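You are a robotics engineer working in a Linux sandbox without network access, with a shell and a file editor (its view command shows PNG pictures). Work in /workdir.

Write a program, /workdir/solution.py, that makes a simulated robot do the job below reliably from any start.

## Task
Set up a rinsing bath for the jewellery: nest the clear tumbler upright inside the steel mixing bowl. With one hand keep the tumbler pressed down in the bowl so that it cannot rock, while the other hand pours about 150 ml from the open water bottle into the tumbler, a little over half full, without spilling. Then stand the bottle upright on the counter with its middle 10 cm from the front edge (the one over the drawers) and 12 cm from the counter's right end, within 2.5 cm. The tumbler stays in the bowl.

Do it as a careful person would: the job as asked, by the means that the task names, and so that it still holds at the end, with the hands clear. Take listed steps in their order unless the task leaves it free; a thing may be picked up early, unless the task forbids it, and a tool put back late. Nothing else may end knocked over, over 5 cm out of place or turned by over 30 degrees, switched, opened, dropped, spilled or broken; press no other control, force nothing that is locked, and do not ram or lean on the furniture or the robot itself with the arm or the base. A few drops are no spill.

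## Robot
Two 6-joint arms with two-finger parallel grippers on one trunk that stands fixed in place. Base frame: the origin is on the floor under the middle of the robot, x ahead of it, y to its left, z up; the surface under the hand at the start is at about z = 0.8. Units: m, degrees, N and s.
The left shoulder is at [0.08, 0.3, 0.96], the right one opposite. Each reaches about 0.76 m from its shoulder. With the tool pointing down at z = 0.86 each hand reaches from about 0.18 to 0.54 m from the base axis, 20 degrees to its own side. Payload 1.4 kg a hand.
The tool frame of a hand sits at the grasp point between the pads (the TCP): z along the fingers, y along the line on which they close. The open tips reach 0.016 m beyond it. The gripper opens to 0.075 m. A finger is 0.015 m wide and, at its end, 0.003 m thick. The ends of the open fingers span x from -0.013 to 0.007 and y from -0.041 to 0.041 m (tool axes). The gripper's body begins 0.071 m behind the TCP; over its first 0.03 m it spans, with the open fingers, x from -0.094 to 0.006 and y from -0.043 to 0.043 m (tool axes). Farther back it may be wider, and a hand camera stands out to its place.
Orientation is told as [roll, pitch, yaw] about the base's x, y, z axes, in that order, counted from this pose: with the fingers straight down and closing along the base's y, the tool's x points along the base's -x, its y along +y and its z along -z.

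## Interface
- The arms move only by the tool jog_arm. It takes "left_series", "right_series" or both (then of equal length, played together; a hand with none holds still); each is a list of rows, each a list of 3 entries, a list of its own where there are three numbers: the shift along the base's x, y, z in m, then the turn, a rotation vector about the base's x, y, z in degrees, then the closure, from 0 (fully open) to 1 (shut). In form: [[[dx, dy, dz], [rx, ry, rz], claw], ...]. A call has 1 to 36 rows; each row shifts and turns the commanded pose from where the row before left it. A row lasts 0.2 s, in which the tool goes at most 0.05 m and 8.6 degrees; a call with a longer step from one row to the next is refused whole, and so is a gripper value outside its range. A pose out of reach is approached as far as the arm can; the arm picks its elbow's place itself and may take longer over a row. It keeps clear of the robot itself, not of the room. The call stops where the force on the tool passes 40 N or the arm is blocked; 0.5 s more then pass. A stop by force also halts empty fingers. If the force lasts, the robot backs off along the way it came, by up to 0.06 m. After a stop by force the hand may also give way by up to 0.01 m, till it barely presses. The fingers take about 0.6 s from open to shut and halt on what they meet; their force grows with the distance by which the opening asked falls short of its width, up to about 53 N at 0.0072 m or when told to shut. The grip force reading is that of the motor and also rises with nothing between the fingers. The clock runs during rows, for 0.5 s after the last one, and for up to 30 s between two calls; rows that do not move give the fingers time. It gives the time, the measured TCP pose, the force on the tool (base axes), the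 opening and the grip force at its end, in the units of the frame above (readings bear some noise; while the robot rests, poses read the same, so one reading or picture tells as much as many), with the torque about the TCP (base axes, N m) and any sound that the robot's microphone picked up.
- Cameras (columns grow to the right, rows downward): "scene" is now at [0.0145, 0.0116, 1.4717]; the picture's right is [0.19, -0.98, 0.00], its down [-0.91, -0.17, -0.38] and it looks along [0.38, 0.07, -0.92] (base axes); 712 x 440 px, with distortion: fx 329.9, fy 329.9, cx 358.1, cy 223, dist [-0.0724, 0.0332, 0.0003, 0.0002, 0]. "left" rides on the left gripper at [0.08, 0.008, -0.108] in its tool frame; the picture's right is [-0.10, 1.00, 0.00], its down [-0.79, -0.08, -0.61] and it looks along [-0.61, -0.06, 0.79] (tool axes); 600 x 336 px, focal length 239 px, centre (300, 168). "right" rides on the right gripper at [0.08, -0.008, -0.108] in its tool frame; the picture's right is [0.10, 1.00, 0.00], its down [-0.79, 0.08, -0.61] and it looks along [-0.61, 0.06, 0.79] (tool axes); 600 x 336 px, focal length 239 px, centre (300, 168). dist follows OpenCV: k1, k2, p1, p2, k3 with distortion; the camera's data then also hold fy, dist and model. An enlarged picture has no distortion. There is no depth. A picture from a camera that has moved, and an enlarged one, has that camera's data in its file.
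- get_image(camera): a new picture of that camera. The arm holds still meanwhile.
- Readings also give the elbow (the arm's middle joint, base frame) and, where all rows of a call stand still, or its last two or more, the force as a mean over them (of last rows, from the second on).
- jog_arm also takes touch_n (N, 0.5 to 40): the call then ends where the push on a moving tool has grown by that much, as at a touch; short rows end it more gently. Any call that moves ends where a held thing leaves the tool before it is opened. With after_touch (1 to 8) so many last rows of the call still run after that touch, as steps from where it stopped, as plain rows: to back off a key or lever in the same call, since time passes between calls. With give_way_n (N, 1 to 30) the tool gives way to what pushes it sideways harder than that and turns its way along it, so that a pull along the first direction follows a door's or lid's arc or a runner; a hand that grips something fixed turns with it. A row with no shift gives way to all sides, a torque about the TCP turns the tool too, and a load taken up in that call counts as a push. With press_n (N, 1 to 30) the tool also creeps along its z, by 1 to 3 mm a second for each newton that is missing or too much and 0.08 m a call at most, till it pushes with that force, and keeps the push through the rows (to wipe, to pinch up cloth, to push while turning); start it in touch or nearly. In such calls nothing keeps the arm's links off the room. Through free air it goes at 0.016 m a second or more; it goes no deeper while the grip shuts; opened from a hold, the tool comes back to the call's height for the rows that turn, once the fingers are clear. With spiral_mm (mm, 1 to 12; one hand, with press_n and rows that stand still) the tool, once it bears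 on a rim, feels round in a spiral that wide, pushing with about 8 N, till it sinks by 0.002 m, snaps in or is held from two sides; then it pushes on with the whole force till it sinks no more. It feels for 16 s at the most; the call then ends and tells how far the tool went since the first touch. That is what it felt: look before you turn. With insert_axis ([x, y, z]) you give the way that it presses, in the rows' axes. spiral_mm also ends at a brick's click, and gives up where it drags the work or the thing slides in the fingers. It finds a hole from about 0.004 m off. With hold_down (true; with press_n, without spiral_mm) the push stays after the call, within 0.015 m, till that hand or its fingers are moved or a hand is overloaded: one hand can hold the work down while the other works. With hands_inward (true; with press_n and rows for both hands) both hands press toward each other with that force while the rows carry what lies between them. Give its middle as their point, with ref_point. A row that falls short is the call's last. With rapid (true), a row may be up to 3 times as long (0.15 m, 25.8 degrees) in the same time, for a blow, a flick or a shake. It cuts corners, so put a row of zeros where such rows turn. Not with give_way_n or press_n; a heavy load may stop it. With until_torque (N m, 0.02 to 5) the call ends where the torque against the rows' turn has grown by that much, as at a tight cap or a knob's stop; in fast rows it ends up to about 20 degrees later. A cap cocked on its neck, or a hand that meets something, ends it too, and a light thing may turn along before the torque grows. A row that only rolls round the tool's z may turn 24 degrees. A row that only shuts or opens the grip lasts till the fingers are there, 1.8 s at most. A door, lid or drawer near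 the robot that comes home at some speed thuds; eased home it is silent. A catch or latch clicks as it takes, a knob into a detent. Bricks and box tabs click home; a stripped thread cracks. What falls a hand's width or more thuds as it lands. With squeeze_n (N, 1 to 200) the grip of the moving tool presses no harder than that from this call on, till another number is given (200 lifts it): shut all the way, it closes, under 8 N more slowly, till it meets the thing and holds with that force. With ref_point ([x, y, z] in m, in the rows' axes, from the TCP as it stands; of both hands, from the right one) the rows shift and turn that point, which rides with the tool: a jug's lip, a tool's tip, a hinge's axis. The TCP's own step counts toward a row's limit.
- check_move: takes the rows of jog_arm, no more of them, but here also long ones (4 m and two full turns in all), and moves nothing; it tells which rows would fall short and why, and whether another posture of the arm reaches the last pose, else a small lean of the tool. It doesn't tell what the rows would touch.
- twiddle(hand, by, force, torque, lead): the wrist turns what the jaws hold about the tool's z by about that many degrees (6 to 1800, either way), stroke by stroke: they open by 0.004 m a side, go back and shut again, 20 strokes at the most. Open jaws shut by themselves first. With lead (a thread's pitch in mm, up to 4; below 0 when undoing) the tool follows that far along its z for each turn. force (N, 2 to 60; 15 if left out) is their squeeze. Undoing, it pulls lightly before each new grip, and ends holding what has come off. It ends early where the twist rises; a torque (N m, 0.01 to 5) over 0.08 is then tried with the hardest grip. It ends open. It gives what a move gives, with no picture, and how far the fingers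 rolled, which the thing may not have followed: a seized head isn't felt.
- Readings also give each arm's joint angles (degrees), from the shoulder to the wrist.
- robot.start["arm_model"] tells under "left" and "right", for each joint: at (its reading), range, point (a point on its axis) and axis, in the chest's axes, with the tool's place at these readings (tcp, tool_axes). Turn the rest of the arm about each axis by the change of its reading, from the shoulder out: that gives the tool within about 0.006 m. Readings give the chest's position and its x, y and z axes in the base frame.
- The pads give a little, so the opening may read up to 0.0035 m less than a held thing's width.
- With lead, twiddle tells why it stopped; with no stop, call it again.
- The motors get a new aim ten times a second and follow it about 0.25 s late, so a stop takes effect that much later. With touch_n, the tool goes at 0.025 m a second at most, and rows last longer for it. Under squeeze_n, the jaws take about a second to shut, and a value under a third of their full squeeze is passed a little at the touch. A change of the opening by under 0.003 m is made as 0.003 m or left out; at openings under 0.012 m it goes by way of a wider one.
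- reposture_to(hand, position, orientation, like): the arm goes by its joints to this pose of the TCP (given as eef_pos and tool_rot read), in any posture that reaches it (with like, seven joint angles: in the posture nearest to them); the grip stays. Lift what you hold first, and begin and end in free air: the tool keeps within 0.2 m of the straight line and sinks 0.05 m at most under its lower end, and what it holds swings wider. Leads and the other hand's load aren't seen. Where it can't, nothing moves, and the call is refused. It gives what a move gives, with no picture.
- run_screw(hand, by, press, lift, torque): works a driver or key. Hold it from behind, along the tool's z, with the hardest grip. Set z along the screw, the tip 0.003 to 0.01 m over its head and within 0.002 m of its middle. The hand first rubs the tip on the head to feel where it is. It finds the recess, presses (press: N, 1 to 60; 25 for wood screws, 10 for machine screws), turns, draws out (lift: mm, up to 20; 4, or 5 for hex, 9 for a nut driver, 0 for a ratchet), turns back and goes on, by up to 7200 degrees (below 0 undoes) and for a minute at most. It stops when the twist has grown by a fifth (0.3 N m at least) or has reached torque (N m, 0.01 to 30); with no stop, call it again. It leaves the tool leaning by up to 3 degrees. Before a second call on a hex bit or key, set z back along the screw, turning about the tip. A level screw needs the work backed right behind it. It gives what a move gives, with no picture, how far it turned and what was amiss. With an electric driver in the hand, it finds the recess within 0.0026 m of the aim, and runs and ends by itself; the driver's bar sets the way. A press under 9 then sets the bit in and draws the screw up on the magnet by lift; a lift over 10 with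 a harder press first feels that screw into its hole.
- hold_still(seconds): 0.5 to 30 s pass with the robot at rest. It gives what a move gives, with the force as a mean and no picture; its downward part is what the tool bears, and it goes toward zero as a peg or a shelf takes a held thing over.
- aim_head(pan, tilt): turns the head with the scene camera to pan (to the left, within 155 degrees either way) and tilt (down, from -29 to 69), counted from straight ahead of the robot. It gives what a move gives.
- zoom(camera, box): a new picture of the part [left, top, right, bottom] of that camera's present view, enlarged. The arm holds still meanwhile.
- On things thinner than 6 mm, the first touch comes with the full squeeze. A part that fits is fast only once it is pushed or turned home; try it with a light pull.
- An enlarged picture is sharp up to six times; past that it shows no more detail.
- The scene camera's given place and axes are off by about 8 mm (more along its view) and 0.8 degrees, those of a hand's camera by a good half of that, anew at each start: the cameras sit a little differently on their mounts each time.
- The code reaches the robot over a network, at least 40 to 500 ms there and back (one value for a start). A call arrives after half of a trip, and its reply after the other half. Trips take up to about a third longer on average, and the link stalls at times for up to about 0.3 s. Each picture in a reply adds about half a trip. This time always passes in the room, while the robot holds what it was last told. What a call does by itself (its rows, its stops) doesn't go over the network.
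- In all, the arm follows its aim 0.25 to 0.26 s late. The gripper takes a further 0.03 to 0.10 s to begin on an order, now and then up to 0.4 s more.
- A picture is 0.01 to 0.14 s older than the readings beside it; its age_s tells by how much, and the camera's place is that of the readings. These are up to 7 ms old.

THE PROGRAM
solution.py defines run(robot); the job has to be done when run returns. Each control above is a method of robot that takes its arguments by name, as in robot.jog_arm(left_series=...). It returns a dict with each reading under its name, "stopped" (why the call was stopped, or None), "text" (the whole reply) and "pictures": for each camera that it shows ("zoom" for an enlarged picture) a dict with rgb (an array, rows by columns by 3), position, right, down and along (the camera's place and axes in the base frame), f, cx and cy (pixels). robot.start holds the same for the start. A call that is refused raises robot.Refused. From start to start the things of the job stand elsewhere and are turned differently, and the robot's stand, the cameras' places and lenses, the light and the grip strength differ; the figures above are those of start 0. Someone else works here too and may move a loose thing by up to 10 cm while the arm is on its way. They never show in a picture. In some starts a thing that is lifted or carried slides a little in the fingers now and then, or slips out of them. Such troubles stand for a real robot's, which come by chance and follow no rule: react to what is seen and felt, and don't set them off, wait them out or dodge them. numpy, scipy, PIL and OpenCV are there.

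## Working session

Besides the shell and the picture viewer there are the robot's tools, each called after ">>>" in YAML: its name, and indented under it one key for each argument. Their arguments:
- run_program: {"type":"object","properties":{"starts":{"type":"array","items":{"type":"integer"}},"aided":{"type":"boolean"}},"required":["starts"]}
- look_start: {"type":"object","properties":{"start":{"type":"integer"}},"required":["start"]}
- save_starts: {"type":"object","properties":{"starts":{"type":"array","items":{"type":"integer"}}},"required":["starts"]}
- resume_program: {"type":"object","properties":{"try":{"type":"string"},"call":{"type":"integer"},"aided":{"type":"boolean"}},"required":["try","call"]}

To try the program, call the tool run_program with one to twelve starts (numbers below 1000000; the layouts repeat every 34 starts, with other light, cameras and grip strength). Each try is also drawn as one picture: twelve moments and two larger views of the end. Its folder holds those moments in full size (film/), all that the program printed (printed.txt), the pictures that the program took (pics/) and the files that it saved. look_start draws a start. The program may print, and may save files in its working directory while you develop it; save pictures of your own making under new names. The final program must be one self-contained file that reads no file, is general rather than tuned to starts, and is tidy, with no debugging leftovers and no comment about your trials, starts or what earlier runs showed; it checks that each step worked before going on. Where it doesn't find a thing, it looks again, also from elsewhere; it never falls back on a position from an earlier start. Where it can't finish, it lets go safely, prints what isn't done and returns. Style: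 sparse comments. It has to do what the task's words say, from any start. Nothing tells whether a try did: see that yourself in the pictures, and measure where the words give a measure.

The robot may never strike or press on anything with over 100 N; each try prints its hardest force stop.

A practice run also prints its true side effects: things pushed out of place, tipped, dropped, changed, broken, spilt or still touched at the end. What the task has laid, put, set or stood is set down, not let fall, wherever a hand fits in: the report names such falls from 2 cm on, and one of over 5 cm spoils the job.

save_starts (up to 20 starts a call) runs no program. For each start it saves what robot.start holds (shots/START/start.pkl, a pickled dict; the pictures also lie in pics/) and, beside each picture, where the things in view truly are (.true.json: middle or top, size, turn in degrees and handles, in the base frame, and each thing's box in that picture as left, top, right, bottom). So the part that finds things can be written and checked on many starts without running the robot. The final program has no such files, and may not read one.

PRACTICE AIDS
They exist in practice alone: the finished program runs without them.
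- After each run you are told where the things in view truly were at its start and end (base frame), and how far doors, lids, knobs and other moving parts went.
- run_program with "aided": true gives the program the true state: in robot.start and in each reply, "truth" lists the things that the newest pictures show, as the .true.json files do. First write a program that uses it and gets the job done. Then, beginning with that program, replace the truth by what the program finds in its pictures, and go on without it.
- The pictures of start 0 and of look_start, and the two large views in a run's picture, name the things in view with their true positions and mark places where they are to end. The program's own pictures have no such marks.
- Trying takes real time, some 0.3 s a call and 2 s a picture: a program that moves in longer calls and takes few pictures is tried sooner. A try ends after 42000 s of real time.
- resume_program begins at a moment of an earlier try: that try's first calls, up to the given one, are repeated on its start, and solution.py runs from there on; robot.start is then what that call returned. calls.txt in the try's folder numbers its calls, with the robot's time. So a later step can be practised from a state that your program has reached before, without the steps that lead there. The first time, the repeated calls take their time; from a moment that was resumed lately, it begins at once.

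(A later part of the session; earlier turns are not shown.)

View /workdir/view/m1.png

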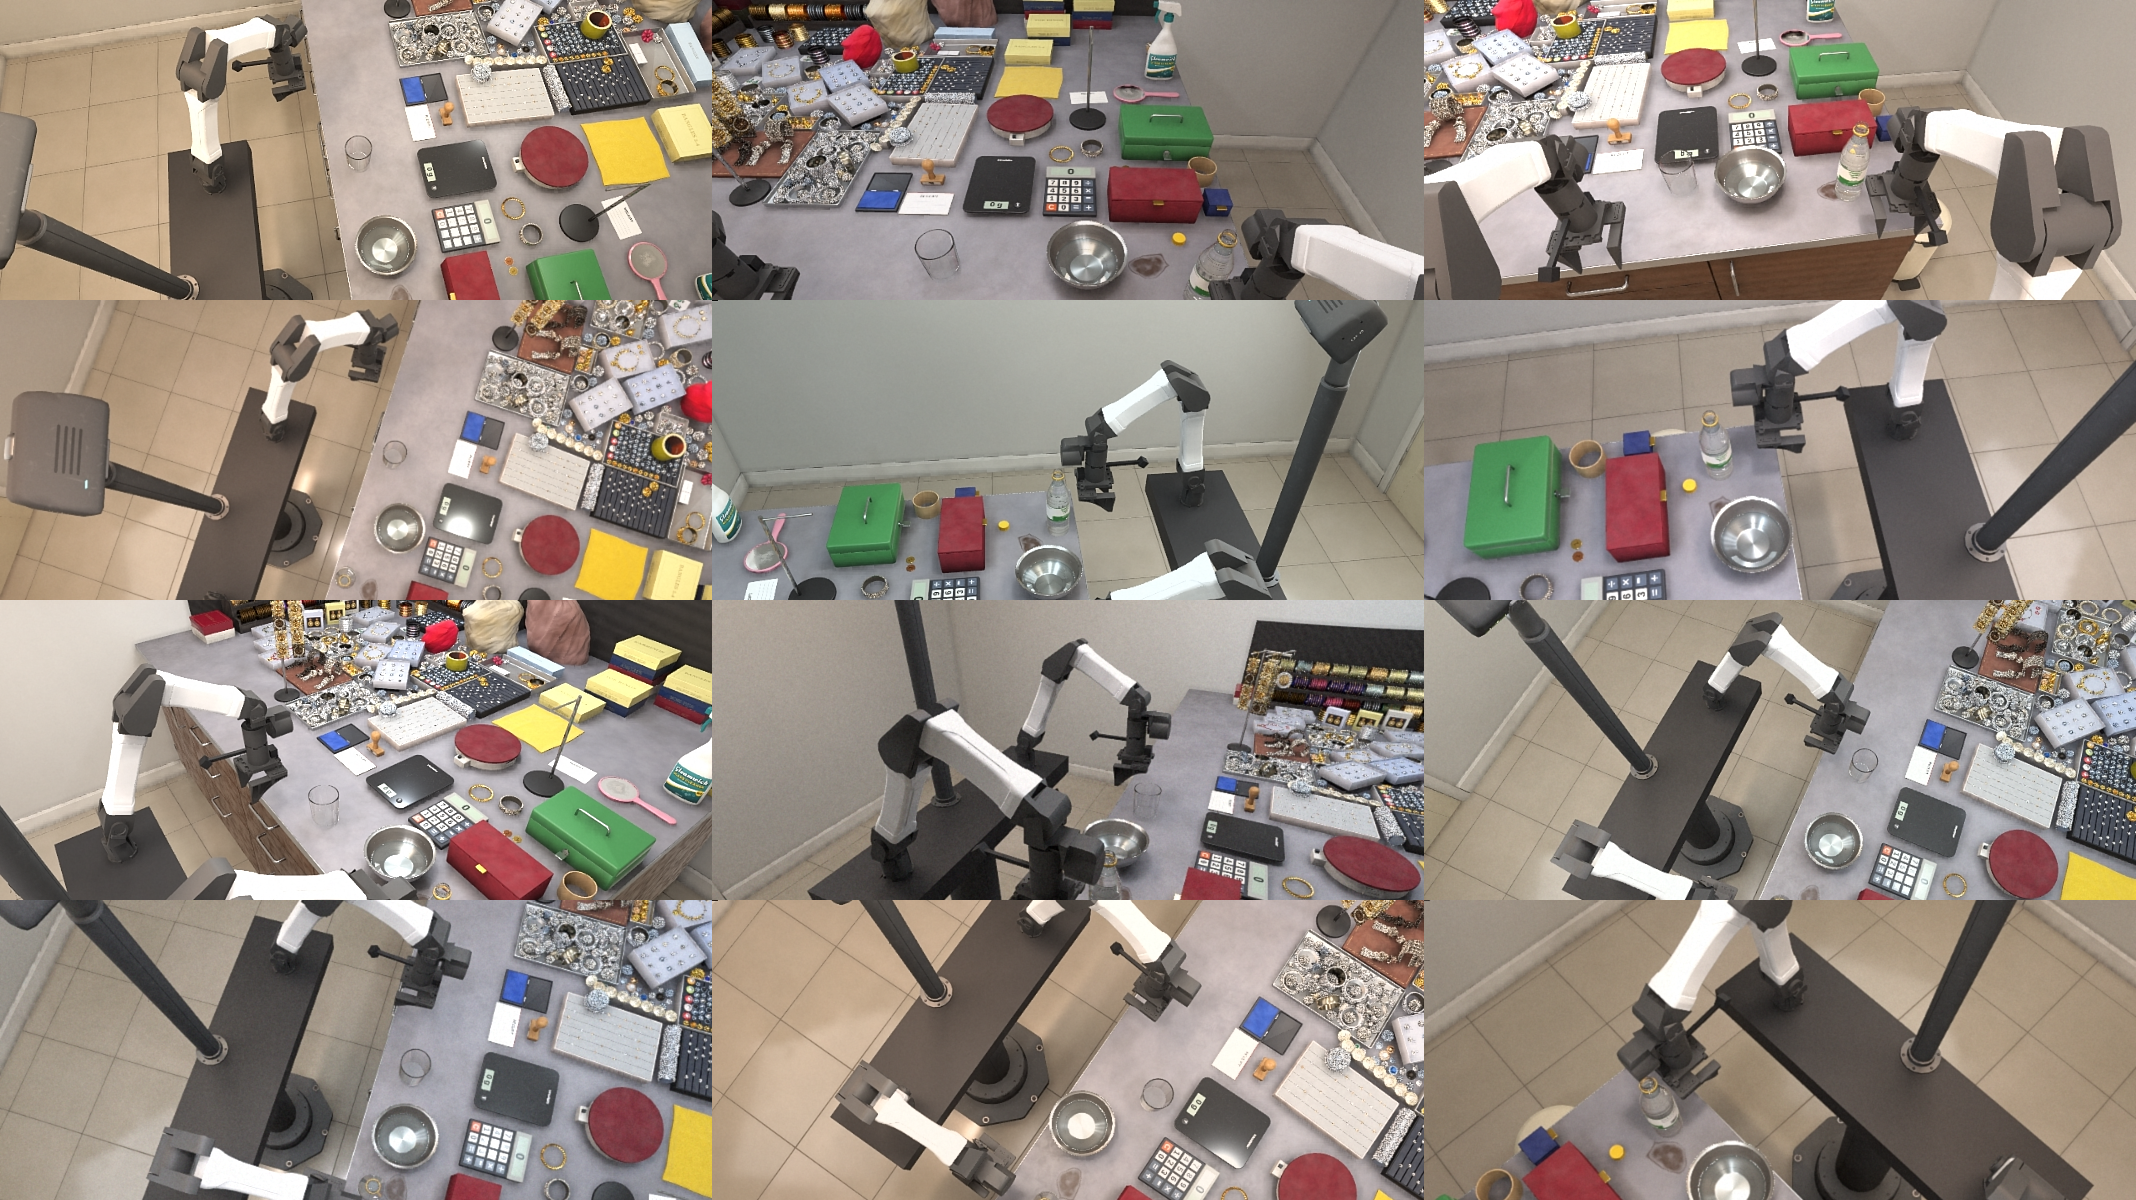

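```bash
cd /workdir; cat > solution.py <<'E'
import numpy as np, pickle
def run(robot):
    s = robot.start
    print([m for m in dir(robot) if not m.startswith('_')])
    print(s.keys())
    tr = s.get('truth')
    print(type(tr), (tr.keys() if isinstance(tr, dict) else tr))
    r = robot.zoom(camera='scene', box=[430,95,560,230]); print(r['text']); print({k:v for k,v in r['pictures']['zoom'].items() if k!='rgb'}, r['pictures']['zoom']['rgb'].shape)
    r = robot.zoom(camera='scene', box=[230,90,440,220])
    up = [[[0,0,0.02],[0,0,0],0]]*8
    r = robot.jog_arm(left_series=up, right_series=up); print(r['text']); print(r.keys(), r['pictures'].keys())
    r = robot.hold_still(seconds=1); print(r['text'])
    z = [[[0,0,0],[0,0,0],0]]*2
    r = robot.jog_arm(left_series=z, right_series=z); print(r['text'])
    r = robot.get_image(camera='right'); print(r['text'])
    r = robot.get_image(camera='left')
    r = robot.check_move(left_series=[[[0.3,0,0],[0,0,0],0]]); print(r['text'])
E
```

```text
(no output)
```

>>> run_program:
  starts: [5]
  aided: true

```text
start 5: the program ran to its end; ended at 5 s after 8 calls; force stops 0; side effects: none; picture: runs/003_start5/film.png
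truly, at the start (base frame, m): tumbler middle [0.53, 0.209, 0.846], turned 118.0 degrees; wash bowl top [0.446, 0.013, 0.804], turned -50.0 degrees; water bottle middle [0.485, -0.154, 0.906], turned -93.0 degrees; counter packing end top [0.49, 0.02, 0.8], turned -90.0 degrees; lid middle [0.56, -0.2, 0.806], turned -90.0 degrees; ring box lid middle [0.669, -0.312, 0.84], turned to -0.0 degrees (shut 0.0, open 100.0); ring box middle [0.67, -0.312, 0.818], turned -90.0 degrees; counter scale tare button middle [0.649, 0.19, 0.819], slid to -0.0 (shut 0.0, open 0.002); wash bowl middle [0.446, 0.013, 0.835], turned -50.0 degrees; receipt pad middle [0.665, 0.43, 0.802], turned -90.0 degrees; long gift box lid middle [0.672, -0.145, 0.879], turned to -0.0 degrees (shut 0.0, open 100.0); top right drawer middle [0.541, 0.481, 0.667], slid to 0.0 (shut 0.0, open 0.36); long gift box middle [0.672, -0.145, 0.837], turned -90.0 degrees; clear key middle [0.647, 0.107, 0.815], slid to -0.0 (shut 0.0, open 0.002); 0 key middle [0.647, 0.076, 0.815], slid to -0.0 (shut 0.0, open 0.002); 1 key middle [0.677, 0.107, 0.815], slid to -0.0 (shut 0.0, open 0.002)
truly, at the end (base frame, m): tumbler middle [0.53, 0.209, 0.846], turned 118.0 degrees; wash bowl top [0.446, 0.013, 0.804], turned -50.0 degrees; water bottle middle [0.485, -0.154, 0.906], turned -93.0 degrees; counter packing end top [0.49, 0.02, 0.8], turned -90.0 degrees; lid middle [0.56, -0.2, 0.806], turned -90.0 degrees; ring box lid middle [0.669, -0.312, 0.84], turned to -0.0 degrees (shut 0.0, open 100.0); counter scale tare button middle [0.649, 0.19, 0.819], slid to -0.0 (shut 0.0, open 0.002); ring box middle [0.67, -0.312, 0.818], turned -90.0 degrees; wash bowl middle [0.446, 0.013, 0.835], turned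 -50.0 degrees; long gift box lid middle [0.672, -0.145, 0.879], turned to -0.0 degrees (shut 0.0, open 100.0); receipt pad middle [0.665, 0.43, 0.802], turned -90.0 degrees; long gift box middle [0.672, -0.145, 0.837], turned -90.0 degrees; clear key middle [0.647, 0.107, 0.815], slid to -0.0 (shut 0.0, open 0.002); 0 key middle [0.647, 0.076, 0.815], slid to -0.0 (shut 0.0, open 0.002); 1 key middle [0.677, 0.107, 0.815], slid to -0.0 (shut 0.0, open 0.002); counter scale middle [0.735, 0.245, 0.809], turned -90.0 degrees
truly, parts that move: ring box lid turns from 0 (shut) to 100 (open) degrees: -0 at the start, -0 to -0 on the way, -0 at the end; counter scale tare button slides from 0 (shut) to 2 (open) mm: -0 at the start, -0 to -0 on the way, -0 at the end; long gift box lid turns from 0 (shut) to 100 (open) degrees: -0 at the start, -0 to -0 on the way, -0 at the end; top right drawer slides from 0 (shut) to 360 (open) mm: 0 at the start, 0 to 0 on the way, 0 at the end; clear key slides from 0 (shut) to 2 (open) mm: -0 at the start, -0 to -0 on the way, -0 at the end; 0 key slides from 0 (shut) to 2 (open) mm: -0 at the start, -0 to -0 on the way, -0 at the end; 1 key slides from 0 (shut) to 2 (open) mm: -0 at the start, -0 to -0 on the way, -0 at the end
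'left_eef_pos', 'left_tool_rot', 'left_ft_force', 'left_ft_torque', 'left_gripper_width', 'left_finger_force', 'left_joint angles', 'left_elbow', 'left hand out of reach, approached as far as the arm can', 'right_eef_pos', 'right_tool_rot', 'right_ft_force', 'right_ft_torque', 'right_gripper_width', 'right_finger_force', 'right_joint angles', 'right_elbow', 'right hand out of reach, approached as far as the arm can', "left joints allow a turn about the tool's z of", "right joints allow a turn about the tool's z of", 'chest position', 'chest axes', 'head pan, tilt', 'truth', 'pictures']) dict_keys([])
t: 3.9
left_eef_pos: [0.3957, 0.3, 1.0079]
left_tool_rot: [-0.4, 0.1, 0.0]
left_ft_force: [-3.5, 0.1, -2.0]
left_mean force: [-3.36, 0.38, -2.39]
left_ft_torque: [-0.01, -0.05, -0.05]
left_gripper_width: 0.075
left_finger_force: 0.0
left_joint angles: [-0.2, 25.3, 0.0, 67.1, 87.7, 89.6, -0.2]
left_elbow: [0.1929, 0.3001, 1.199]
right_eef_pos: [0.3975, -0.3018, 1.0106]
right_tool_rot: [0.1, -0.6, 0.1]
right_ft_force: [-4.6, -0.1, -2.9]
right_mean force: [-4.21, 0.01, -2.56]
right_ft_torque: [-0.03, -0.04, -0.01]
right_gripper_width: 0.075
right_finger_force: 0.1
right_joint angles: [-0.3, 25.1, 0.0, 66.7, 87.5, 89.9, -0.4]
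right_elbow: [0.192, -0.301, 1.1988]
chest position: [-0.0, 0.0, 0.9601]
chest axes: [[1.0, 0.0, 0.0], [0.0, 1.0, 0.0], [0.0, 0.0, 1.0]]
head pan, tilt: [-0.2, 61.6]
t: 4.9
left_eef_pos: [0.3957, 0.3, 1.008]
left_tool_rot: [-0.4, 0.1, 0.0]
left_ft_force: [-3.6, 0.1, -2.3]
left_mean force: [-3.34, 0.35, -2.44]
left_ft_torque: [0.02, -0.03, 0.0]
left_gripper_width: 0.075
left_finger_force: 0.0
left_joint angles: [-0.2, 25.3, 0.0, 67.1, 87.7, 89.6, -0.2]
left_elbow: [0.1929, 0.3001, 1.199]
right_eef_pos: [0.3975, -0.3018, 1.0106]
right_tool_rot: [0.1, -0.6, 0.1]
right_ft_force: [-4.3, -0.4, -2.8]
right_mean force: [-4.34, 0.27, -2.48]
right_ft_torque: [-0.05, -0.07, -0.03]
right_gripper_width: 0.075
right_finger_force: 0.1
right_joint angles: [-0.3, 25.1, 0.0, 66.7, 87.5, 89.9, -0.4]
right_elbow: [0.192, -0.301, 1.1988]
left joints allow a turn about the tool's z of: [120.0, -120.0]
right joints allow a turn about the tool's z of: [120.0, -120.0]
chest position: [-0.0, 0.0, 0.9601]
chest axes: [[1.0, 0.0, 0.0], [0.0, 1.0, 0.0], [0.0, 0.0, 1.0]]
head pan, tilt: [-0.2, 61.6]
taken
left hand would fall short: row 1 (row 1: joint 4 at its end (1 is at the shoulder); short by 0.291 m and 0.0 degrees; no clear posture reaches the last pose from here)
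```

```bash
cd /workdir; ls -R runs/003_start5 | head -40; cat runs/003_start5/calls.txt; head -c 1200 runs/003_start5/printed.txt; echo; grep -n -A12 "^t: " runs/003_start5/printed.txt | head -30 | cut -c1-250; cat runs/003_start5/pics/*zoom*.json
```

```text
runs/003_start5:
calls.txt
film
film.png
pics
printed.txt
solution.py

runs/003_start5/film:
00_0s.png
01_0s.png
02_0s.png
03_5s.png
04_5s.png
05_5s.png
06_5s.png
07_5s.png
08_5s.png
09_5s.png
10_5s.png
11_5s.png

runs/003_start5/pics:
000_left.json
000_left.png
000_right.json
000_right.png
000_scene.json
000_scene.png
001_zoom.json
001_zoom.png
002_zoom.json
002_zoom.png
006_right.json
006_right.png
007_left.json
007_left.png
1 0.2 s zoom
2 0.3 s zoom
3 2.3 s jog_arm
4 3.9 s hold_still
5 4.9 s jog_arm
6 4.9 s get_image
7 5.0 s get_image
8 5.1 s check_move
['Refused', 'start']
dict_keys(['stopped', 'text', 't', 'left_eef_pos', 'left_tool_rot', 'left_ft_force', 'left_ft_torque', 'left_gripper_width', 'left_finger_force', 'left_joint angles', 'left_elbow', 'right_eef_pos', 'right_tool_rot', 'right_ft_force', 'right_ft_torque', 'right_gripper_width', 'right_finger_force', 'right_joint angles', 'right_elbow', 'chest position', 'chest axes', 'head pan, tilt', 'truth', 'pictures', 'arm_model'])
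<class 'list'> [{'name': 'tumbler', 'centre': [0.53, 0.209, 0.846], 'size': [0.08, 0.078, 0.092], 'yaw': 118.0, 'tilt': 0, 'foot_top_z': [0.8, 0.892]}, {'name': 'wash bowl', 'top': [0.446, 0.013, 0.804], 'size': [0.059, 0.059], 'yaw': -50.0}, {'name': 'water bottle', 'centre': [0.485, -0.154, 0.906], 'size': [0.064, 0.064, 0.213], 'yaw': -93.0, 'tilt': 0, 'foot_top_z': [0.8, 1.013]}, {'name': 'counter packing end', 'top': [0.49, 0.02, 0.8], 'size': [0.66, 0.25], 'yaw': -90.0}, {'name': 'lid', 'centre': [0.56, -0.2, 0.806], 'size': [0.032, 0.032, 0.013], 'yaw': -90.0, 'tilt': 0, 'foot_top_z': [0.8, 0.813]}, {'name': 'ring box lid', 'centre': [0.669, -0.312, 0.84], 'handles': [[0.633, -0.312, 0.839]], 'moves': 'turns', 'axis': [0.0, 1.0, 0.0], 'pivot'
6:t: 2.3
7-left_eef_pos: [0.3956, 0.3001, 1.0079]
8-left_tool_rot: [-0.4, 0.2, 0.0]
9-left_ft_force: [-4.5, 0.0, -2.7]
10-left_ft_torque: [-0.03, -0.02, 0.02]
11-left_gripper_width: 0.075
12-left_finger_force: 0.1
13-left_joint angles: [-0.2, 25.3, 0.0, 67.1, 87.7, 89.6, -0.2]
14-left_elbow: [0.1929, 0.3001, 1.199]
15-left hand out of reach, approached as far as the arm can: row 7 (row 7: joint 4 at its end (1 is at the shoulder); short by 0.017 m and 0.0 degrees)
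16-right_eef_pos: [0.3974, -0.3018, 1.0106]
17-right_tool_rot: [0.1, -0.6, 0.1]
18-right_ft_force: [-4.6, 0.0, -2.8]
--
31:t: 3.9
32-left_eef_pos: [0.3957, 0.3, 1.0079]
33-left_tool_rot: [-0.4, 0.1, 0.0]
34-left_ft_force: [-3.5, 0.1, -2.0]
35-left_mean force: [-3.36, 0.38, -2.39]
36-left_ft_torque: [-0.01, -0.05, -0.05]
37-left_gripper_width: 0.075
38-left_finger_force: 0.0
39-left_joint angles: [-0.2, 25.3, 0.0, 67.1, 87.7, 89.6, -0.2]
40-left_elbow: [0.1929, 0.3001, 1.199]
41-right_eef_pos: [0.3975, -0.3018, 1.0106]
42-right_tool_rot: [0.1, -0.6, 0.1]
43-right_ft_force: [-4.6, -0.1, -2.9]
--
53:t: 4.9
54-left_eef_pos: [0.3957, 0.3, 1.008]
{"position": [0.0238, -0.0002, 1.4785], "right": [-0.0035, -1.0, 0.0], "down": [-0.8795, 0.0031, -0.4758], "along": [0.4758, -0.0017, -0.8795], "f": 1188.7, "cx": -90.5, "cy": 419.8, "age_s": 0.04}{"position": [0.0238, -0.0002, 1.4785], "right": [-0.0035, -1.0, 0.0], "down": [-0.8795, 0.0031, -0.4758], "along": [0.4758, -0.0017, -0.8795], "f": 1241.5, "cx": 435.1, "cy": 452.2, "age_s": 0.04}
```

View /workdir/runs/003_start5/pics/001_zoom.png

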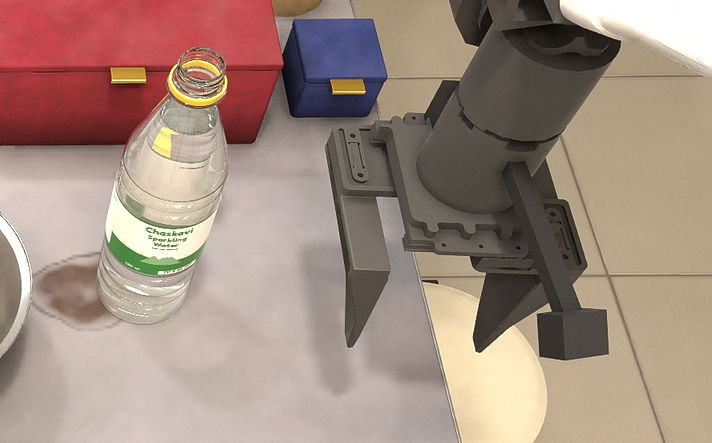

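View /workdir/runs/003_start5/pics/002_zoom.png

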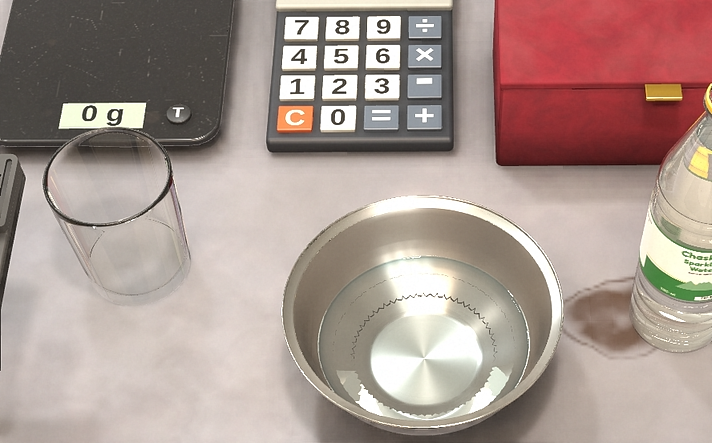

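View /workdir/runs/003_start5/film.png

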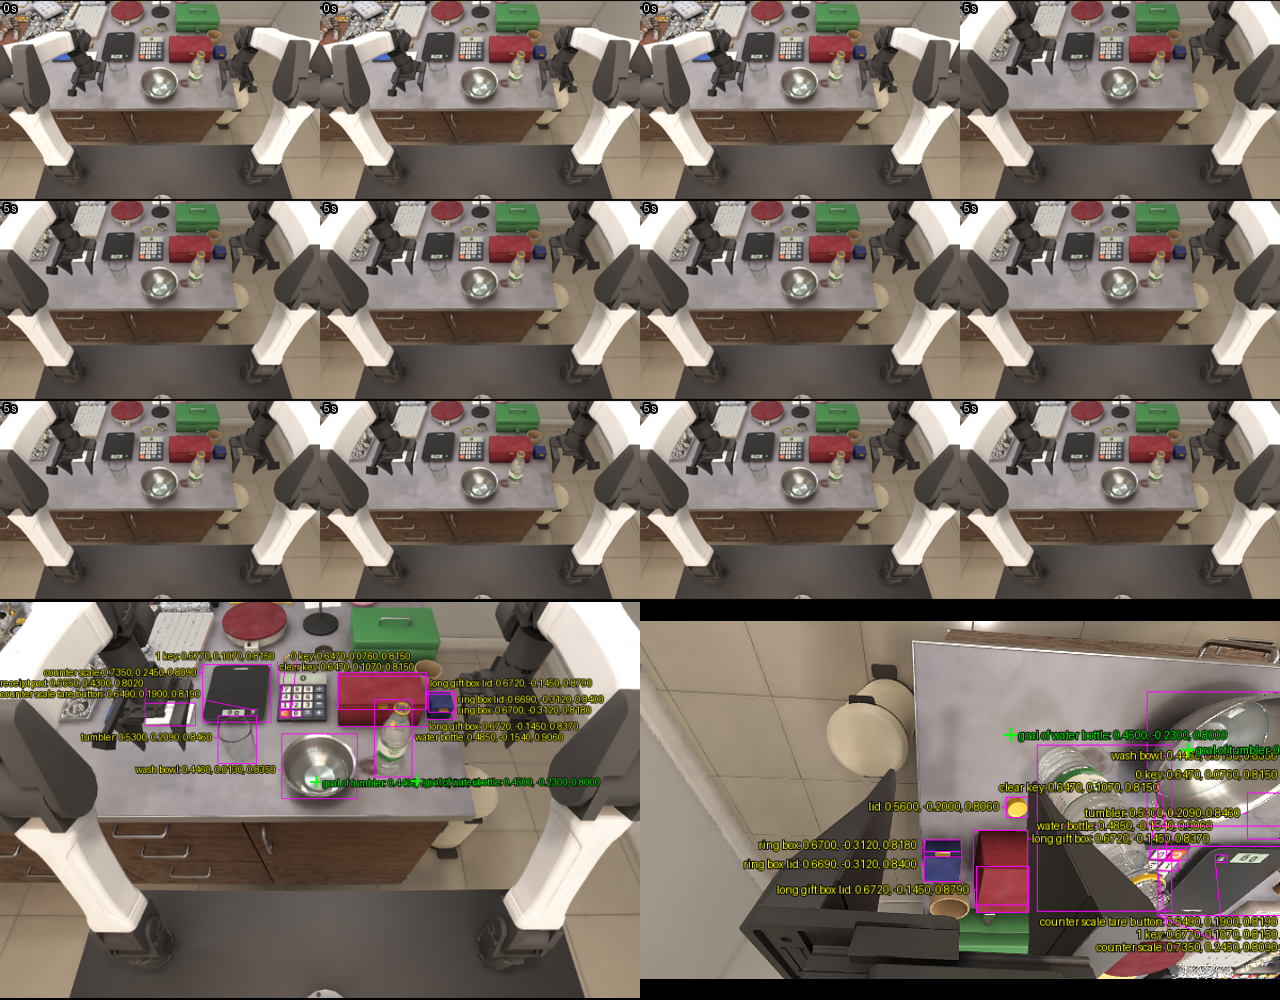

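View /workdir/runs/003_start5/pics/006_right.png

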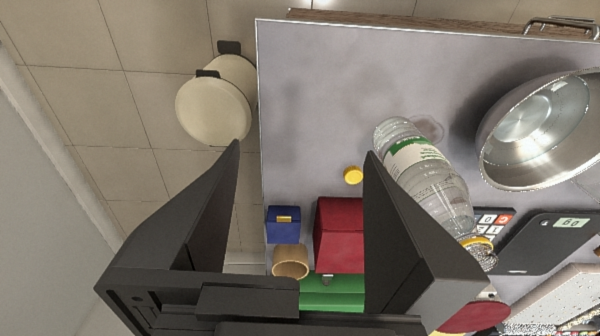

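```bash
cd /workdir; cat > dev/kin.py <<'E'
import numpy as np, cv2
from scipy.spatial.transform import Rotation as Rot

UP = np.array([0.0, 0.0, 1.0])
TOOL_DOWN = np.diag([-1.0, 1.0, -1.0])
LIMITS = np.array([[-140, 140], [-85, 115], [18, 172], [-85, 85], [-85, 85], [-115, 115]])

def turn(axis, deg):
    return Rot.from_rotvec(np.radians(deg) * np.asarray(axis, float)).as_matrix()

def unit(v):
    return v / np.linalg.norm(v)

def heading(deg):
    return np.array([np.cos(np.radians(deg)), np.sin(np.radians(deg)), 0.0])

def bearing(v):
    return np.degrees(np.arctan2(v[1], v[0]))

def attitude(azimuth, lean, roll=0.0):
    return turn(UP, azimuth) @ turn([0, 1, 0], -lean) @ TOOL_DOWN @ turn(UP, roll)

def rotvec(R):
    return np.degrees(Rot.from_matrix(R).as_rotvec())

class Chain:
    UPPER, FORE, BEND, WRIST, HAND, OFFSET, SHOULDER = 0.264, 0.2522, 13.76, 0.074, 0.1663, 0.044, 0.02
    def __init__(self, base):
        self.base = np.array(base, float)
    def forward(self, q, links=False):
        out = heading(q[0])
        along = lambda a: out * np.sin(np.radians(a)) + UP * np.cos(np.radians(a))
        shoulder = self.base + self.SHOULDER * out
        elbow = shoulder + self.UPPER * along(q[1])
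        wrist = elbow + self.FORE * along(q[1] + q[2] - self.BEND)
        pitch = q[1] + q[2] + q[3]
        knuckle = wrist + self.WRIST * along(pitch)
        R = attitude(q[0], 180 - pitch) @ turn([1, 0, 0], q[4]) @ turn(UP, q[5])
        p = knuckle + R @ [self.OFFSET, 0, self.HAND]
        return (shoulder, elbow, wrist, knuckle) if links else (p, R)
    def inverse(self, p, R):
        knuckle = p - R @ [self.OFFSET, 0, self.HAND] - self.base
        azimuth = bearing(knuckle)
        out = heading(azimuth)
        pitch = np.degrees(np.arctan2(R[:, 2] @ out, R[2, 2])) % 360
        local = attitude(azimuth, 180 - pitch).T @ R
        swing, roll = np.degrees([np.arctan2(-local[1, 2], local[2, 2]), np.arctan2(-local[0, 1], local[0, 0])])
        r = knuckle @ out - self.SHOULDER - self.WRIST * np.sin(np.radians(pitch))
        h = knuckle[2] - self.WRIST * np.cos(np.radians(pitch))
        c = (r * r + h * h - self.UPPER ** 2 - self.FORE ** 2) / (2 * self.UPPER * self.FORE)
        if abs(c) > 1:
            return None
        fold = np.arccos(c)
        upper = np.degrees(np.arctan2(r, h) - np.arctan2(self.FORE * np.sin(fold), self.UPPER + self.FORE * c))
        elbow = np.degrees(fold) + self.BEND
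        q = np.array([azimuth, upper, elbow, pitch - upper - elbow, swing, roll])
        return q if np.all((q >= LIMITS[:, 0]) & (q <= LIMITS[:, 1])) else None

def read_pose(r, side):
    return np.array(r[side + '_eef_pos']), Rot.from_euler('xyz', r[side + '_tool_rot'], degrees=True).as_matrix() @ TOOL_DOWN
E
cat > dev/t_kin.py <<'E'
import sys; sys.path.insert(0,'dev')
from kin import *
import pickle
for s in [0,7,30,15]:
    d=pickle.load(open(f'shots/{s}/start.pkl','rb'))
    for side,y in [('left',.3),('right',-.3)]:
        ch=Chain([0.06,y,0.96]); p,R=read_pose(d,side); q=ch.inverse(p,R)
        print(s,side,np.round(q,1) if q is not None else None,d[side+'_joint angles'], np.round(ch.forward(q)[0]-p,5) if q is not None else '')
E
python3 dev/t_kin.py; python3 -c "
import importlib
for m in ['torch','sklearn','matplotlib','numba','mujoco','skimage','jax']:
    try: importlib.import_module(m); print(m,'ok')
    except Exception as e: print(m,'no')
"; which gcc g++ cc
```

```text
0 left [-0.2 26.6 93.2 60.2 -0.3  0.3] [0.2, 26.6, 0.0, 93.1, 60.3, 90.3, -0.3] [ 0. -0.  0.]
0 right [-0.2 26.7 93.2 60.6 -0.2 -0.3] [-0.2, 26.7, 0.0, 93.3, 60.6, 89.8, -0.3] [0. 0. 0.]
7 left [43.6 27.2 91.7 60.1 -0.7 43.5] [-43.6, 27.2, 0.0, 91.7, 60.1, 90.6, -43.5] [ 0.  0. -0.]
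7 right [-0.3 26.8 93.4 60.5 -0.4 -0.3] [-0.3, 26.8, 0.0, 93.4, 60.5, 89.6, -0.3] [0. 0. 0.]
30 left [ 0.3 26.7 93.3 59.5  0.3  0.3] [-0.3, 26.7, 0.0, 93.3, 59.6, 89.7, -0.3] [-0.  0.  0.]
30 right [ 0.3 51.9 52.7 74.8  0.3 -0.3] [0.3, 52.0, 0.0, 52.6, 74.9, 90.3, -0.3] [0. 0. 0.]
15 left [50.8 25.8 94.1 59.4 -0.4 50.7] [-50.8, 25.7, 0.0, 94.1, 59.4, 90.4, -50.7] [-0. -0. -0.]
15 right [-0.  26.8 93.3 59.7 -0.4 -0.2] [0.0, 26.8, 0.0, 93.3, 59.8, 89.6, -0.2] [0. 0. 0.]
torch no
sklearn no
matplotlib no
numba no
mujoco ok
skimage no
jax nowhich: no gcc in (/usr/local/sbin:/usr/local/bin:/usr/sbin:/usr/bin:/sbin:/bin)
which: no g++ in (/usr/local/sbin:/usr/local/bin:/usr/sbin:/usr/bin:/sbin:/bin)
which: no cc in (/usr/local/sbin:/usr/local/bin:/usr/sbin:/usr/bin:/sbin:/bin)
```

```bash
cd /workdir; cat > dev/rig.py <<'E'
import pickle
class Rig:
    def __init__(self, robot):
        self.robot = robot; self.last = robot.start
        self.chain = {'left': Chain([0.06, 0.3, 0.96]), 'right': Chain([0.06, -0.3, 0.96])}
        self.claw = {s: float(np.clip(1-robot.start[s+'_gripper_width']/0.075,0,1)) if robot.start[s+'_finger_force']<3 else 1.0 for s in ('left','right')}
        self.log = []
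        self.truth = {}
        self.note(robot.start, 'start')
    def note(self, r, tag):
        for t in r.get('truth') or []:
            if 'centre' in t: self.truth[t['name']] = t
            elif 'top' in t: self.truth[t['name']+'_top'] = t
        if 'left_eef_pos' in r: self.last = r
        e = {k: v for k, v in r.items() if k not in ('pictures', 'text')}
        e['tag'] = tag; e['n'] = len(self.log)
        e['cams'] = {c: {k: v for k, v in p.items() if k != 'rgb'} for c, p in (r.get('pictures') or {}).items()}
        self.log.append(e)
        return r
    def save(self):
        pickle.dump(self.log, open('log.pkl', 'wb'))
    def pose(self, side): return read_pose(self.last, side)
    def jog(self, tag='', **kw):
        r = self.note(self.robot.jog_arm(**kw), tag)
        extra = {k: v for k, v in r.items() if ' ' in k and not any(w in k for w in ('joint angles', 'chest', 'head pan', 'allow', 'mean force'))}
        if r['stopped'] or extra: print('   !', tag, r['stopped'], extra)
        return r
    def rows(self, side, poses):
        rows = []
        for (p0, R0), (p1, R1) in zip(poses, poses[1:]):
            rows.append([(p1 - p0).tolist(), rotvec(R1 @ R0.T).tolist(), self.claw[side]])
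        return rows
    def play(self, side, poses, tag='', **kw):
        rows = self.rows(side, poses)
        for i in range(0, len(rows), 36):
            r = self.jog(tag, **{side + '_series': rows[i:i + 36]}, **kw)
            if r['stopped']: break
        return r
    def line(self, side, p, R=None, step=0.015, deg=4.0, tag='', **kw):
        p0, R0 = self.pose(side); p = np.array(p, float)
        R = R0 if R is None else R
        w = rotvec(R @ R0.T)
        n = int(max(1, np.ceil(np.linalg.norm(p - p0) / step), np.ceil(np.linalg.norm(w) / deg)))
        r = self.play(side, [(p0 + (p - p0) * u, turn(w, u) @ R0) for u in np.linspace(0, 1, n + 1)], tag, **kw)
        p1, R1 = self.pose(side)
        print(f'{len(self.log)-1} {tag} {side} err mm', np.round((p1 - p) * 1000, 1), 'deg', np.round(rotvec(R1 @ R.T), 1), 'F', r[side + '_ft_force'], 'q', r[side+'_joint angles'])
        return r
    def go(self, side, p, R=None, tries=2, **kw):
        R = self.pose(side)[1] if R is None else R
        for k in range(tries):
            r = self.line(side, p, R, **kw)
            if r['stopped']: break
            p1, R1 = self.pose(side)
            if np.linalg.norm(p1 - p) < 0.002 and np.linalg.norm(rotvec(R1 @ R.T)) < 0.7: break
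        return r
    def grip(self, side, claw, **kw):
        self.claw[side] = claw
        r = self.jog('grip', **{side + '_series': [[[0, 0, 0], [0, 0, 0], claw]] * 3}, **kw)
        print(len(self.log)-1, 'grip', side, r[side + '_gripper_width'], r[side + '_finger_force'], self.pose(side)[0])
        return r
    def snap(self, cam, tag='snap'):
        return self.note(self.robot.get_image(camera=cam), tag)['pictures'][cam]
    def zoom(self, cam, box, tag='zoom'):
        return self.note(self.robot.zoom(camera=cam, box=[int(b) for b in box]), tag)['pictures']['zoom']
    def scene_zoom(self, P, size, tag='zoom'):
        c = self.robot.start['pictures'].get('scene') or self.snap('scene')
        d = np.array(P) - c['position']; z = d @ c['along']
        u, v = c['cx'] + c['f'] * (d @ c['right']) / z, c['cy'] + c['f'] * (d @ c['down']) / z
        h = c['f'] * size / z / 2
        return self.zoom('scene', [max(0, u - 1.6 * h), max(0, v - h), min(712, u + 1.6 * h), min(440, v + h)], tag)
    def still(self, s=1.0, tag='still'):
        return self.note(self.robot.hold_still(seconds=s), tag)
E
cat > dev/e2.py <<'E'
def run(robot):
    g = Rig(robot)
    try:
        for s,y in (('left',.3),('right',-.3)):
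            g.go(s,[0.397,y,0.98],attitude(0,0),tag='up')
        g.go('left',[0.42,0.3,1.1],attitude(0,40),tag='up2'); g.snap('left')
        g.go('right',[0.42,-0.3,1.1],attitude(0,40),tag='up2'); g.snap('right')
        g.go('left',[0.45,0.08,1.15],attitude(-30,80,90),tag='show'); g.snap('left')
        g.scene_zoom([0.40,0.10,1.15],0.25)
        g.go('left',[0.45,0.08,1.15],attitude(-30,110,90),tag='show')
        g.scene_zoom([0.40,0.10,1.15],0.25)
        g.go('left',[0.45,0.08,1.15],attitude(-30,110,0),tag='show')
        g.scene_zoom([0.40,0.10,1.15],0.25)
        g.grip('left',1.0); g.snap('left')
        g.scene_zoom([0.40,0.10,1.15],0.25)
        g.grip('left',0.0)
        for az,le,p in [(-30,30,[0.4,0.1,1.1]),(-30,15,[0.38,0.12,1.03]),(0,15,[0.42,0.3,1.03]),(0,45,[0.45,0.3,1.0]),(-20,45,[0.45,0.2,1.0])]:
            g.go('left',p,attitude(az,le),tag='view'); g.snap('left')
    finally:
        g.save()
E
cat dev/kin.py dev/rig.py dev/e2.py > solution.py
```

```text
(no output)
```

>>> run_program:
  starts: [5]
  aided: true

```text
start 5: the program ran to its end; ended at 52 s after 39 calls; force stops 0; side effects: none; picture: runs/004_start5/film.png
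truly, at the start (base frame, m): tumbler middle [0.53, 0.209, 0.846], turned 118.0 degrees; wash bowl top [0.446, 0.013, 0.804], turned -50.0 degrees; water bottle middle [0.485, -0.154, 0.906], turned -93.0 degrees; counter packing end top [0.49, 0.02, 0.8], turned -90.0 degrees; lid middle [0.56, -0.2, 0.806], turned -90.0 degrees; ring box lid middle [0.669, -0.312, 0.84], turned to -0.0 degrees (shut 0.0, open 100.0); ring box middle [0.67, -0.312, 0.818], turned -90.0 degrees; counter scale tare button middle [0.649, 0.19, 0.819], slid to -0.0 (shut 0.0, open 0.002); wash bowl middle [0.446, 0.013, 0.835], turned -50.0 degrees; receipt pad middle [0.665, 0.43, 0.802], turned -90.0 degrees; long gift box lid middle [0.672, -0.145, 0.879], turned to -0.0 degrees (shut 0.0, open 100.0); top right drawer middle [0.541, 0.481, 0.667], slid to 0.0 (shut 0.0, open 0.36); long gift box middle [0.672, -0.145, 0.837], turned -90.0 degrees; clear key middle [0.647, 0.107, 0.815], slid to -0.0 (shut 0.0, open 0.002); 0 key middle [0.647, 0.076, 0.815], slid to -0.0 (shut 0.0, open 0.002); 1 key middle [0.677, 0.107, 0.815], slid to -0.0 (shut 0.0, open 0.002)
truly, at the end (base frame, m): tumbler middle [0.53, 0.209, 0.846], turned 118.0 degrees; wash bowl top [0.446, 0.013, 0.804], turned -50.0 degrees; water bottle middle [0.485, -0.154, 0.906], turned -93.0 degrees; counter packing end top [0.49, 0.02, 0.8], turned -90.0 degrees; wash bowl middle [0.446, 0.013, 0.835], turned -50.0 degrees; counter scale tare button middle [0.649, 0.19, 0.819], slid to -0.0 (shut 0.0, open 0.002); clear key middle [0.647, 0.107, 0.815], slid to -0.0 (shut 0.0, open 0.002); 0 key middle [0.647, 0.076, 0.815], slid to -0.0 (shut 0.0, open 0.002); 1 key middle [0.677, 0.107, 0.815], slid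 to -0.0 (shut 0.0, open 0.002); equals key middle [0.647, 0.045, 0.815], slid to -0.0 (shut 0.0, open 0.002); 2 key middle [0.677, 0.076, 0.815], slid to -0.0 (shut 0.0, open 0.002); plus key middle [0.647, 0.014, 0.815], slid to -0.0 (shut 0.0, open 0.002); 4 key middle [0.707, 0.107, 0.815], slid to -0.0 (shut 0.0, open 0.002); lid middle [0.56, -0.2, 0.806], turned -90.0 degrees; 3 key middle [0.677, 0.045, 0.815], slid to -0.0 (shut 0.0, open 0.002); 5 key middle [0.707, 0.076, 0.815], slid to -0.0 (shut 0.0, open 0.002)
truly, parts that move: ring box lid turns from 0 (shut) to 100 (open) degrees: -0 at the start, -0 to -0 on the way, -0 at the end; counter scale tare button slides from 0 (shut) to 2 (open) mm: -0 at the start, -0 to -0 on the way, -0 at the end; long gift box lid turns from 0 (shut) to 100 (open) degrees: -0 at the start, -0 to -0 on the way, -0 at the end; top right drawer slides from 0 (shut) to 360 (open) mm: 0 at the start, 0 to 0 on the way, 0 at the end; clear key slides from 0 (shut) to 2 (open) mm: -0 at the start, -0 to -0 on the way, -0 at the end; 0 key slides from 0 (shut) to 2 (open) mm: -0 at the start, -0 to -0 on the way, -0 at the end; 1 key slides from 0 (shut) to 2 (open) mm: -0 at the start, -0 to -0 on the way, -0 at the end; plus key slides from 0 (shut) to 2 (open) mm: -0 at the start, -0 to -0 on the way, -0 at the end
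.3]
5 up2 left err mm [0.2 0.4 3.8] deg [ 0.  -0.5  0.1] F [2.6, 0.4, 2.9] q [-0.1, -3.8, 0.0, 86.2, 57.1, 90.0, 0.0]
6 up2 left err mm [ 0.4  0.6 -0.2] deg [ 0.1 -0.2  0.2] F [-0.3, 0.0, -1.7] q [-0.1, -3.8, 0.0, 87.1, 56.5, 90.0, 0.0]
8 up2 right err mm [0.2 0.9 2.1] deg [ 0.1  0.1 -0.2] F [1.1, -0.9, 1.2] q [0.2, -3.4, 0.0, 85.9, 57.5, 90.2, 0.4]
9 up2 right err mm [0.7 0.1 0.1] deg [ 0.1  0.1 -0.3] F [4.3, 0.9, 4.7] q [0.1, -3.4, 0.0, 86.5, 57.0, 90.2, 0.4]
11 show left err mm [0.3 2.7 2.5] deg [-0.2 -0.3  0.3] F [0.5, 0.5, 1.1] q [37.6, -12.8, 0.0, 122.2, -9.6, 97.8, -88.7]
12 show left err mm [-0.3 -0.7  0.4] deg [ 0.  -0.  -0.5] F [-0.6, 1.4, 1.0] q [37.9, -12.6, 0.0, 122.2, -9.5, 97.3, -88.7]
15 show left err mm [-0.5 -2.   0.8] deg [0.2 0.1 0.2] F [0.1, -0.3, 2.2] q [38.2, 1.3, 0.0, 140.3, -71.5, 97.8, -92.9]
16 show left err mm [-0.9 -1.4  0. ] deg [ 0.  -0.  -0.2] F [-0.1, -1.3, 1.8] q [37.9, 1.4, 0.0, 140.6, -72.1, 97.3, -92.7]
18 show left err mm [ 0.   2.6 -8.5] deg [0.4 0.1 0.3] F [-2.5, -1.2, 0.8] q [28.7, -8.0, 0.0, 140.0, -61.8, 88.9, 0.0]
19 show left err mm [-0.3  1.2 -1.7] deg [ 0.3  0.1 -0.1] F [-1.2, -0.1, -3.0] q [28.9, -8.7, 0.0, 139.0, -60.1, 88.8, 0.2]
21 grip left 0.0 40.2 [0.4493 0.0807 1.1489]
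24 grip left 0.075 0.0 [0.4493 0.0807 1.1491]
25 view left err mm [-0.2  0.8  6.3] deg [-0.7 -1.   0.3] F [-4.9, 3.7, -5.2] q [30.4, 14.1, 0.0, 61.7, 73.0, 90.3, 0.7]
26 view left err mm [ 0.4 -0.6  1.3] deg [-0.2 -0.1  0.1] F [-1.5, 1.1, 0.3] q [30.6, 15.0, 0.0, 61.3, 73.5, 90.3, 0.6]
28 view left err mm [-0.8 -1.4  1.8] deg [-0.1 -0.3  0. ] F [-1.3, -0.2, 0.4] q [29.6, 18.1, 0.0, 70.9, 75.7, 90.0, -0.4]
29 view left err mm [-0.1  0.5 -0.9] deg [ 0.2  0.2 -0.4] F [-6.2, 2.3, -4.1] q [29.4, 18.5, 0.0, 71.0, 75.9, 89.9, -1.0]
31 view left err mm [-1.2 -1.1 -2.3] deg [ 0.5  0.6 -0.3] F [-4.6, -1.2, -2.8] q [0.4, 16.7, 0.0, 73.7, 75.2, 90.5, 0.1]
32 view left err mm [-0.2  0.2  0.4] deg [-0.2  0.1  0.3] F [-0.6, 0.4, -1.1] q [-0.2, 16.8, 0.0, 73.0, 75.4, 89.8, 0.2]
34 view left err mm [ 3.2  0.3 -3.4] deg [-0.6  0.6 -0.2] F [5.7, -0.7, 2.2] q [-0.4, -3.1, 0.0, 112.5, 26.3, 89.3, 0.1]
35 view left err mm [0.3 0.6 0.1] deg [-0.3 -0.2 -0.1] F [3.1, 0.7, 0.5] q [-0.2, -4.4, 0.0, 113.3, 26.0, 89.6, 0.0]
37 view left err mm [-1.5  2.   2.5] deg [ 0.2 -0.4  0.7] F [-6.1, 1.9, -3.6] q [12.8, -2.2, 0.0, 110.7, 26.3, 85.5, -4.8]
38 view left err mm [-0.8  0.2 -1.1] deg [ 0.2  0.1 -0.2] F [-3.1, 1.4, -1.5] q [12.9, -1.5, 0.0, 110.6, 26.3, 85.0, -5.3]
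```

```bash
cd /workdir; ls runs/004_start5 runs/004_start5/pics | grep -v json | tr '\n' ' '; cat > dev/mont.py <<'E'
import sys
from PIL import Image, ImageDraw
out=sys.argv[1]; cols=int(sys.argv[2]); sc=float(sys.argv[3]); fs=sys.argv[4:]
ims=[Image.open(f).convert('RGB') for f in fs]
ims=[i.resize((int(i.width*sc),int(i.height*sc)),Image.LANCZOS) for i in ims]
w=max(i.width for i in ims); h=max(i.height for i in ims)
W=Image.new('RGB',(w*cols,h*((len(ims)+cols-1)//cols)))
d=ImageDraw.Draw(W)
for k,i in enumerate(ims):
    W.paste(i,((k%cols)*w,(k//cols)*h)); d.text(((k%cols)*w+3,(k//cols)*h+2),'/'.join(fs[k].replace('/pics','').split('/')[-2:]),fill=(255,255,0))
W.save(out)
E
python3 dev/mont.py view/a.png 2 1 runs/004_start5/pics/*zoom.png
python3 - <<'E'
import pickle
L=pickle.load(open('/workdir/runs/004_start5/log.pkl','rb'))
print(L[7]['truth'][:3], L[7].keys())
E
```

```text
runs/004_start5: calls.txt film film.png log.pkl pics printed.txt solution.py  runs/004_start5/pics: 000_left.png 000_right.png 000_scene.png 008_left.png 012_right.png 016_left.png 017_zoom.png 020_zoom.png 024_zoom.png 026_left.png 027_zoom.png 032_left.png 035_left.png 039_left.png 042_left.png 046_left.png [{'name': 'tumbler', 'centre': [0.53, 0.209, 0.846], 'size': [0.08, 0.078, 0.092], 'yaw': 118.0, 'tilt': 0, 'foot_top_z': [0.8, 0.892]}, {'name': 'wash bowl', 'top': [0.446, 0.013, 0.804], 'size': [0.059, 0.059], 'yaw': -50.0}, {'name': 'water bottle', 'centre': [0.485, -0.154, 0.906], 'size': [0.064, 0.064, 0.213], 'yaw': -93.0, 'tilt': 0, 'foot_top_z': [0.8, 1.013]}] dict_keys(['stopped', 'taken', 'truth', 'tag', 'n', 'cams'])
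```

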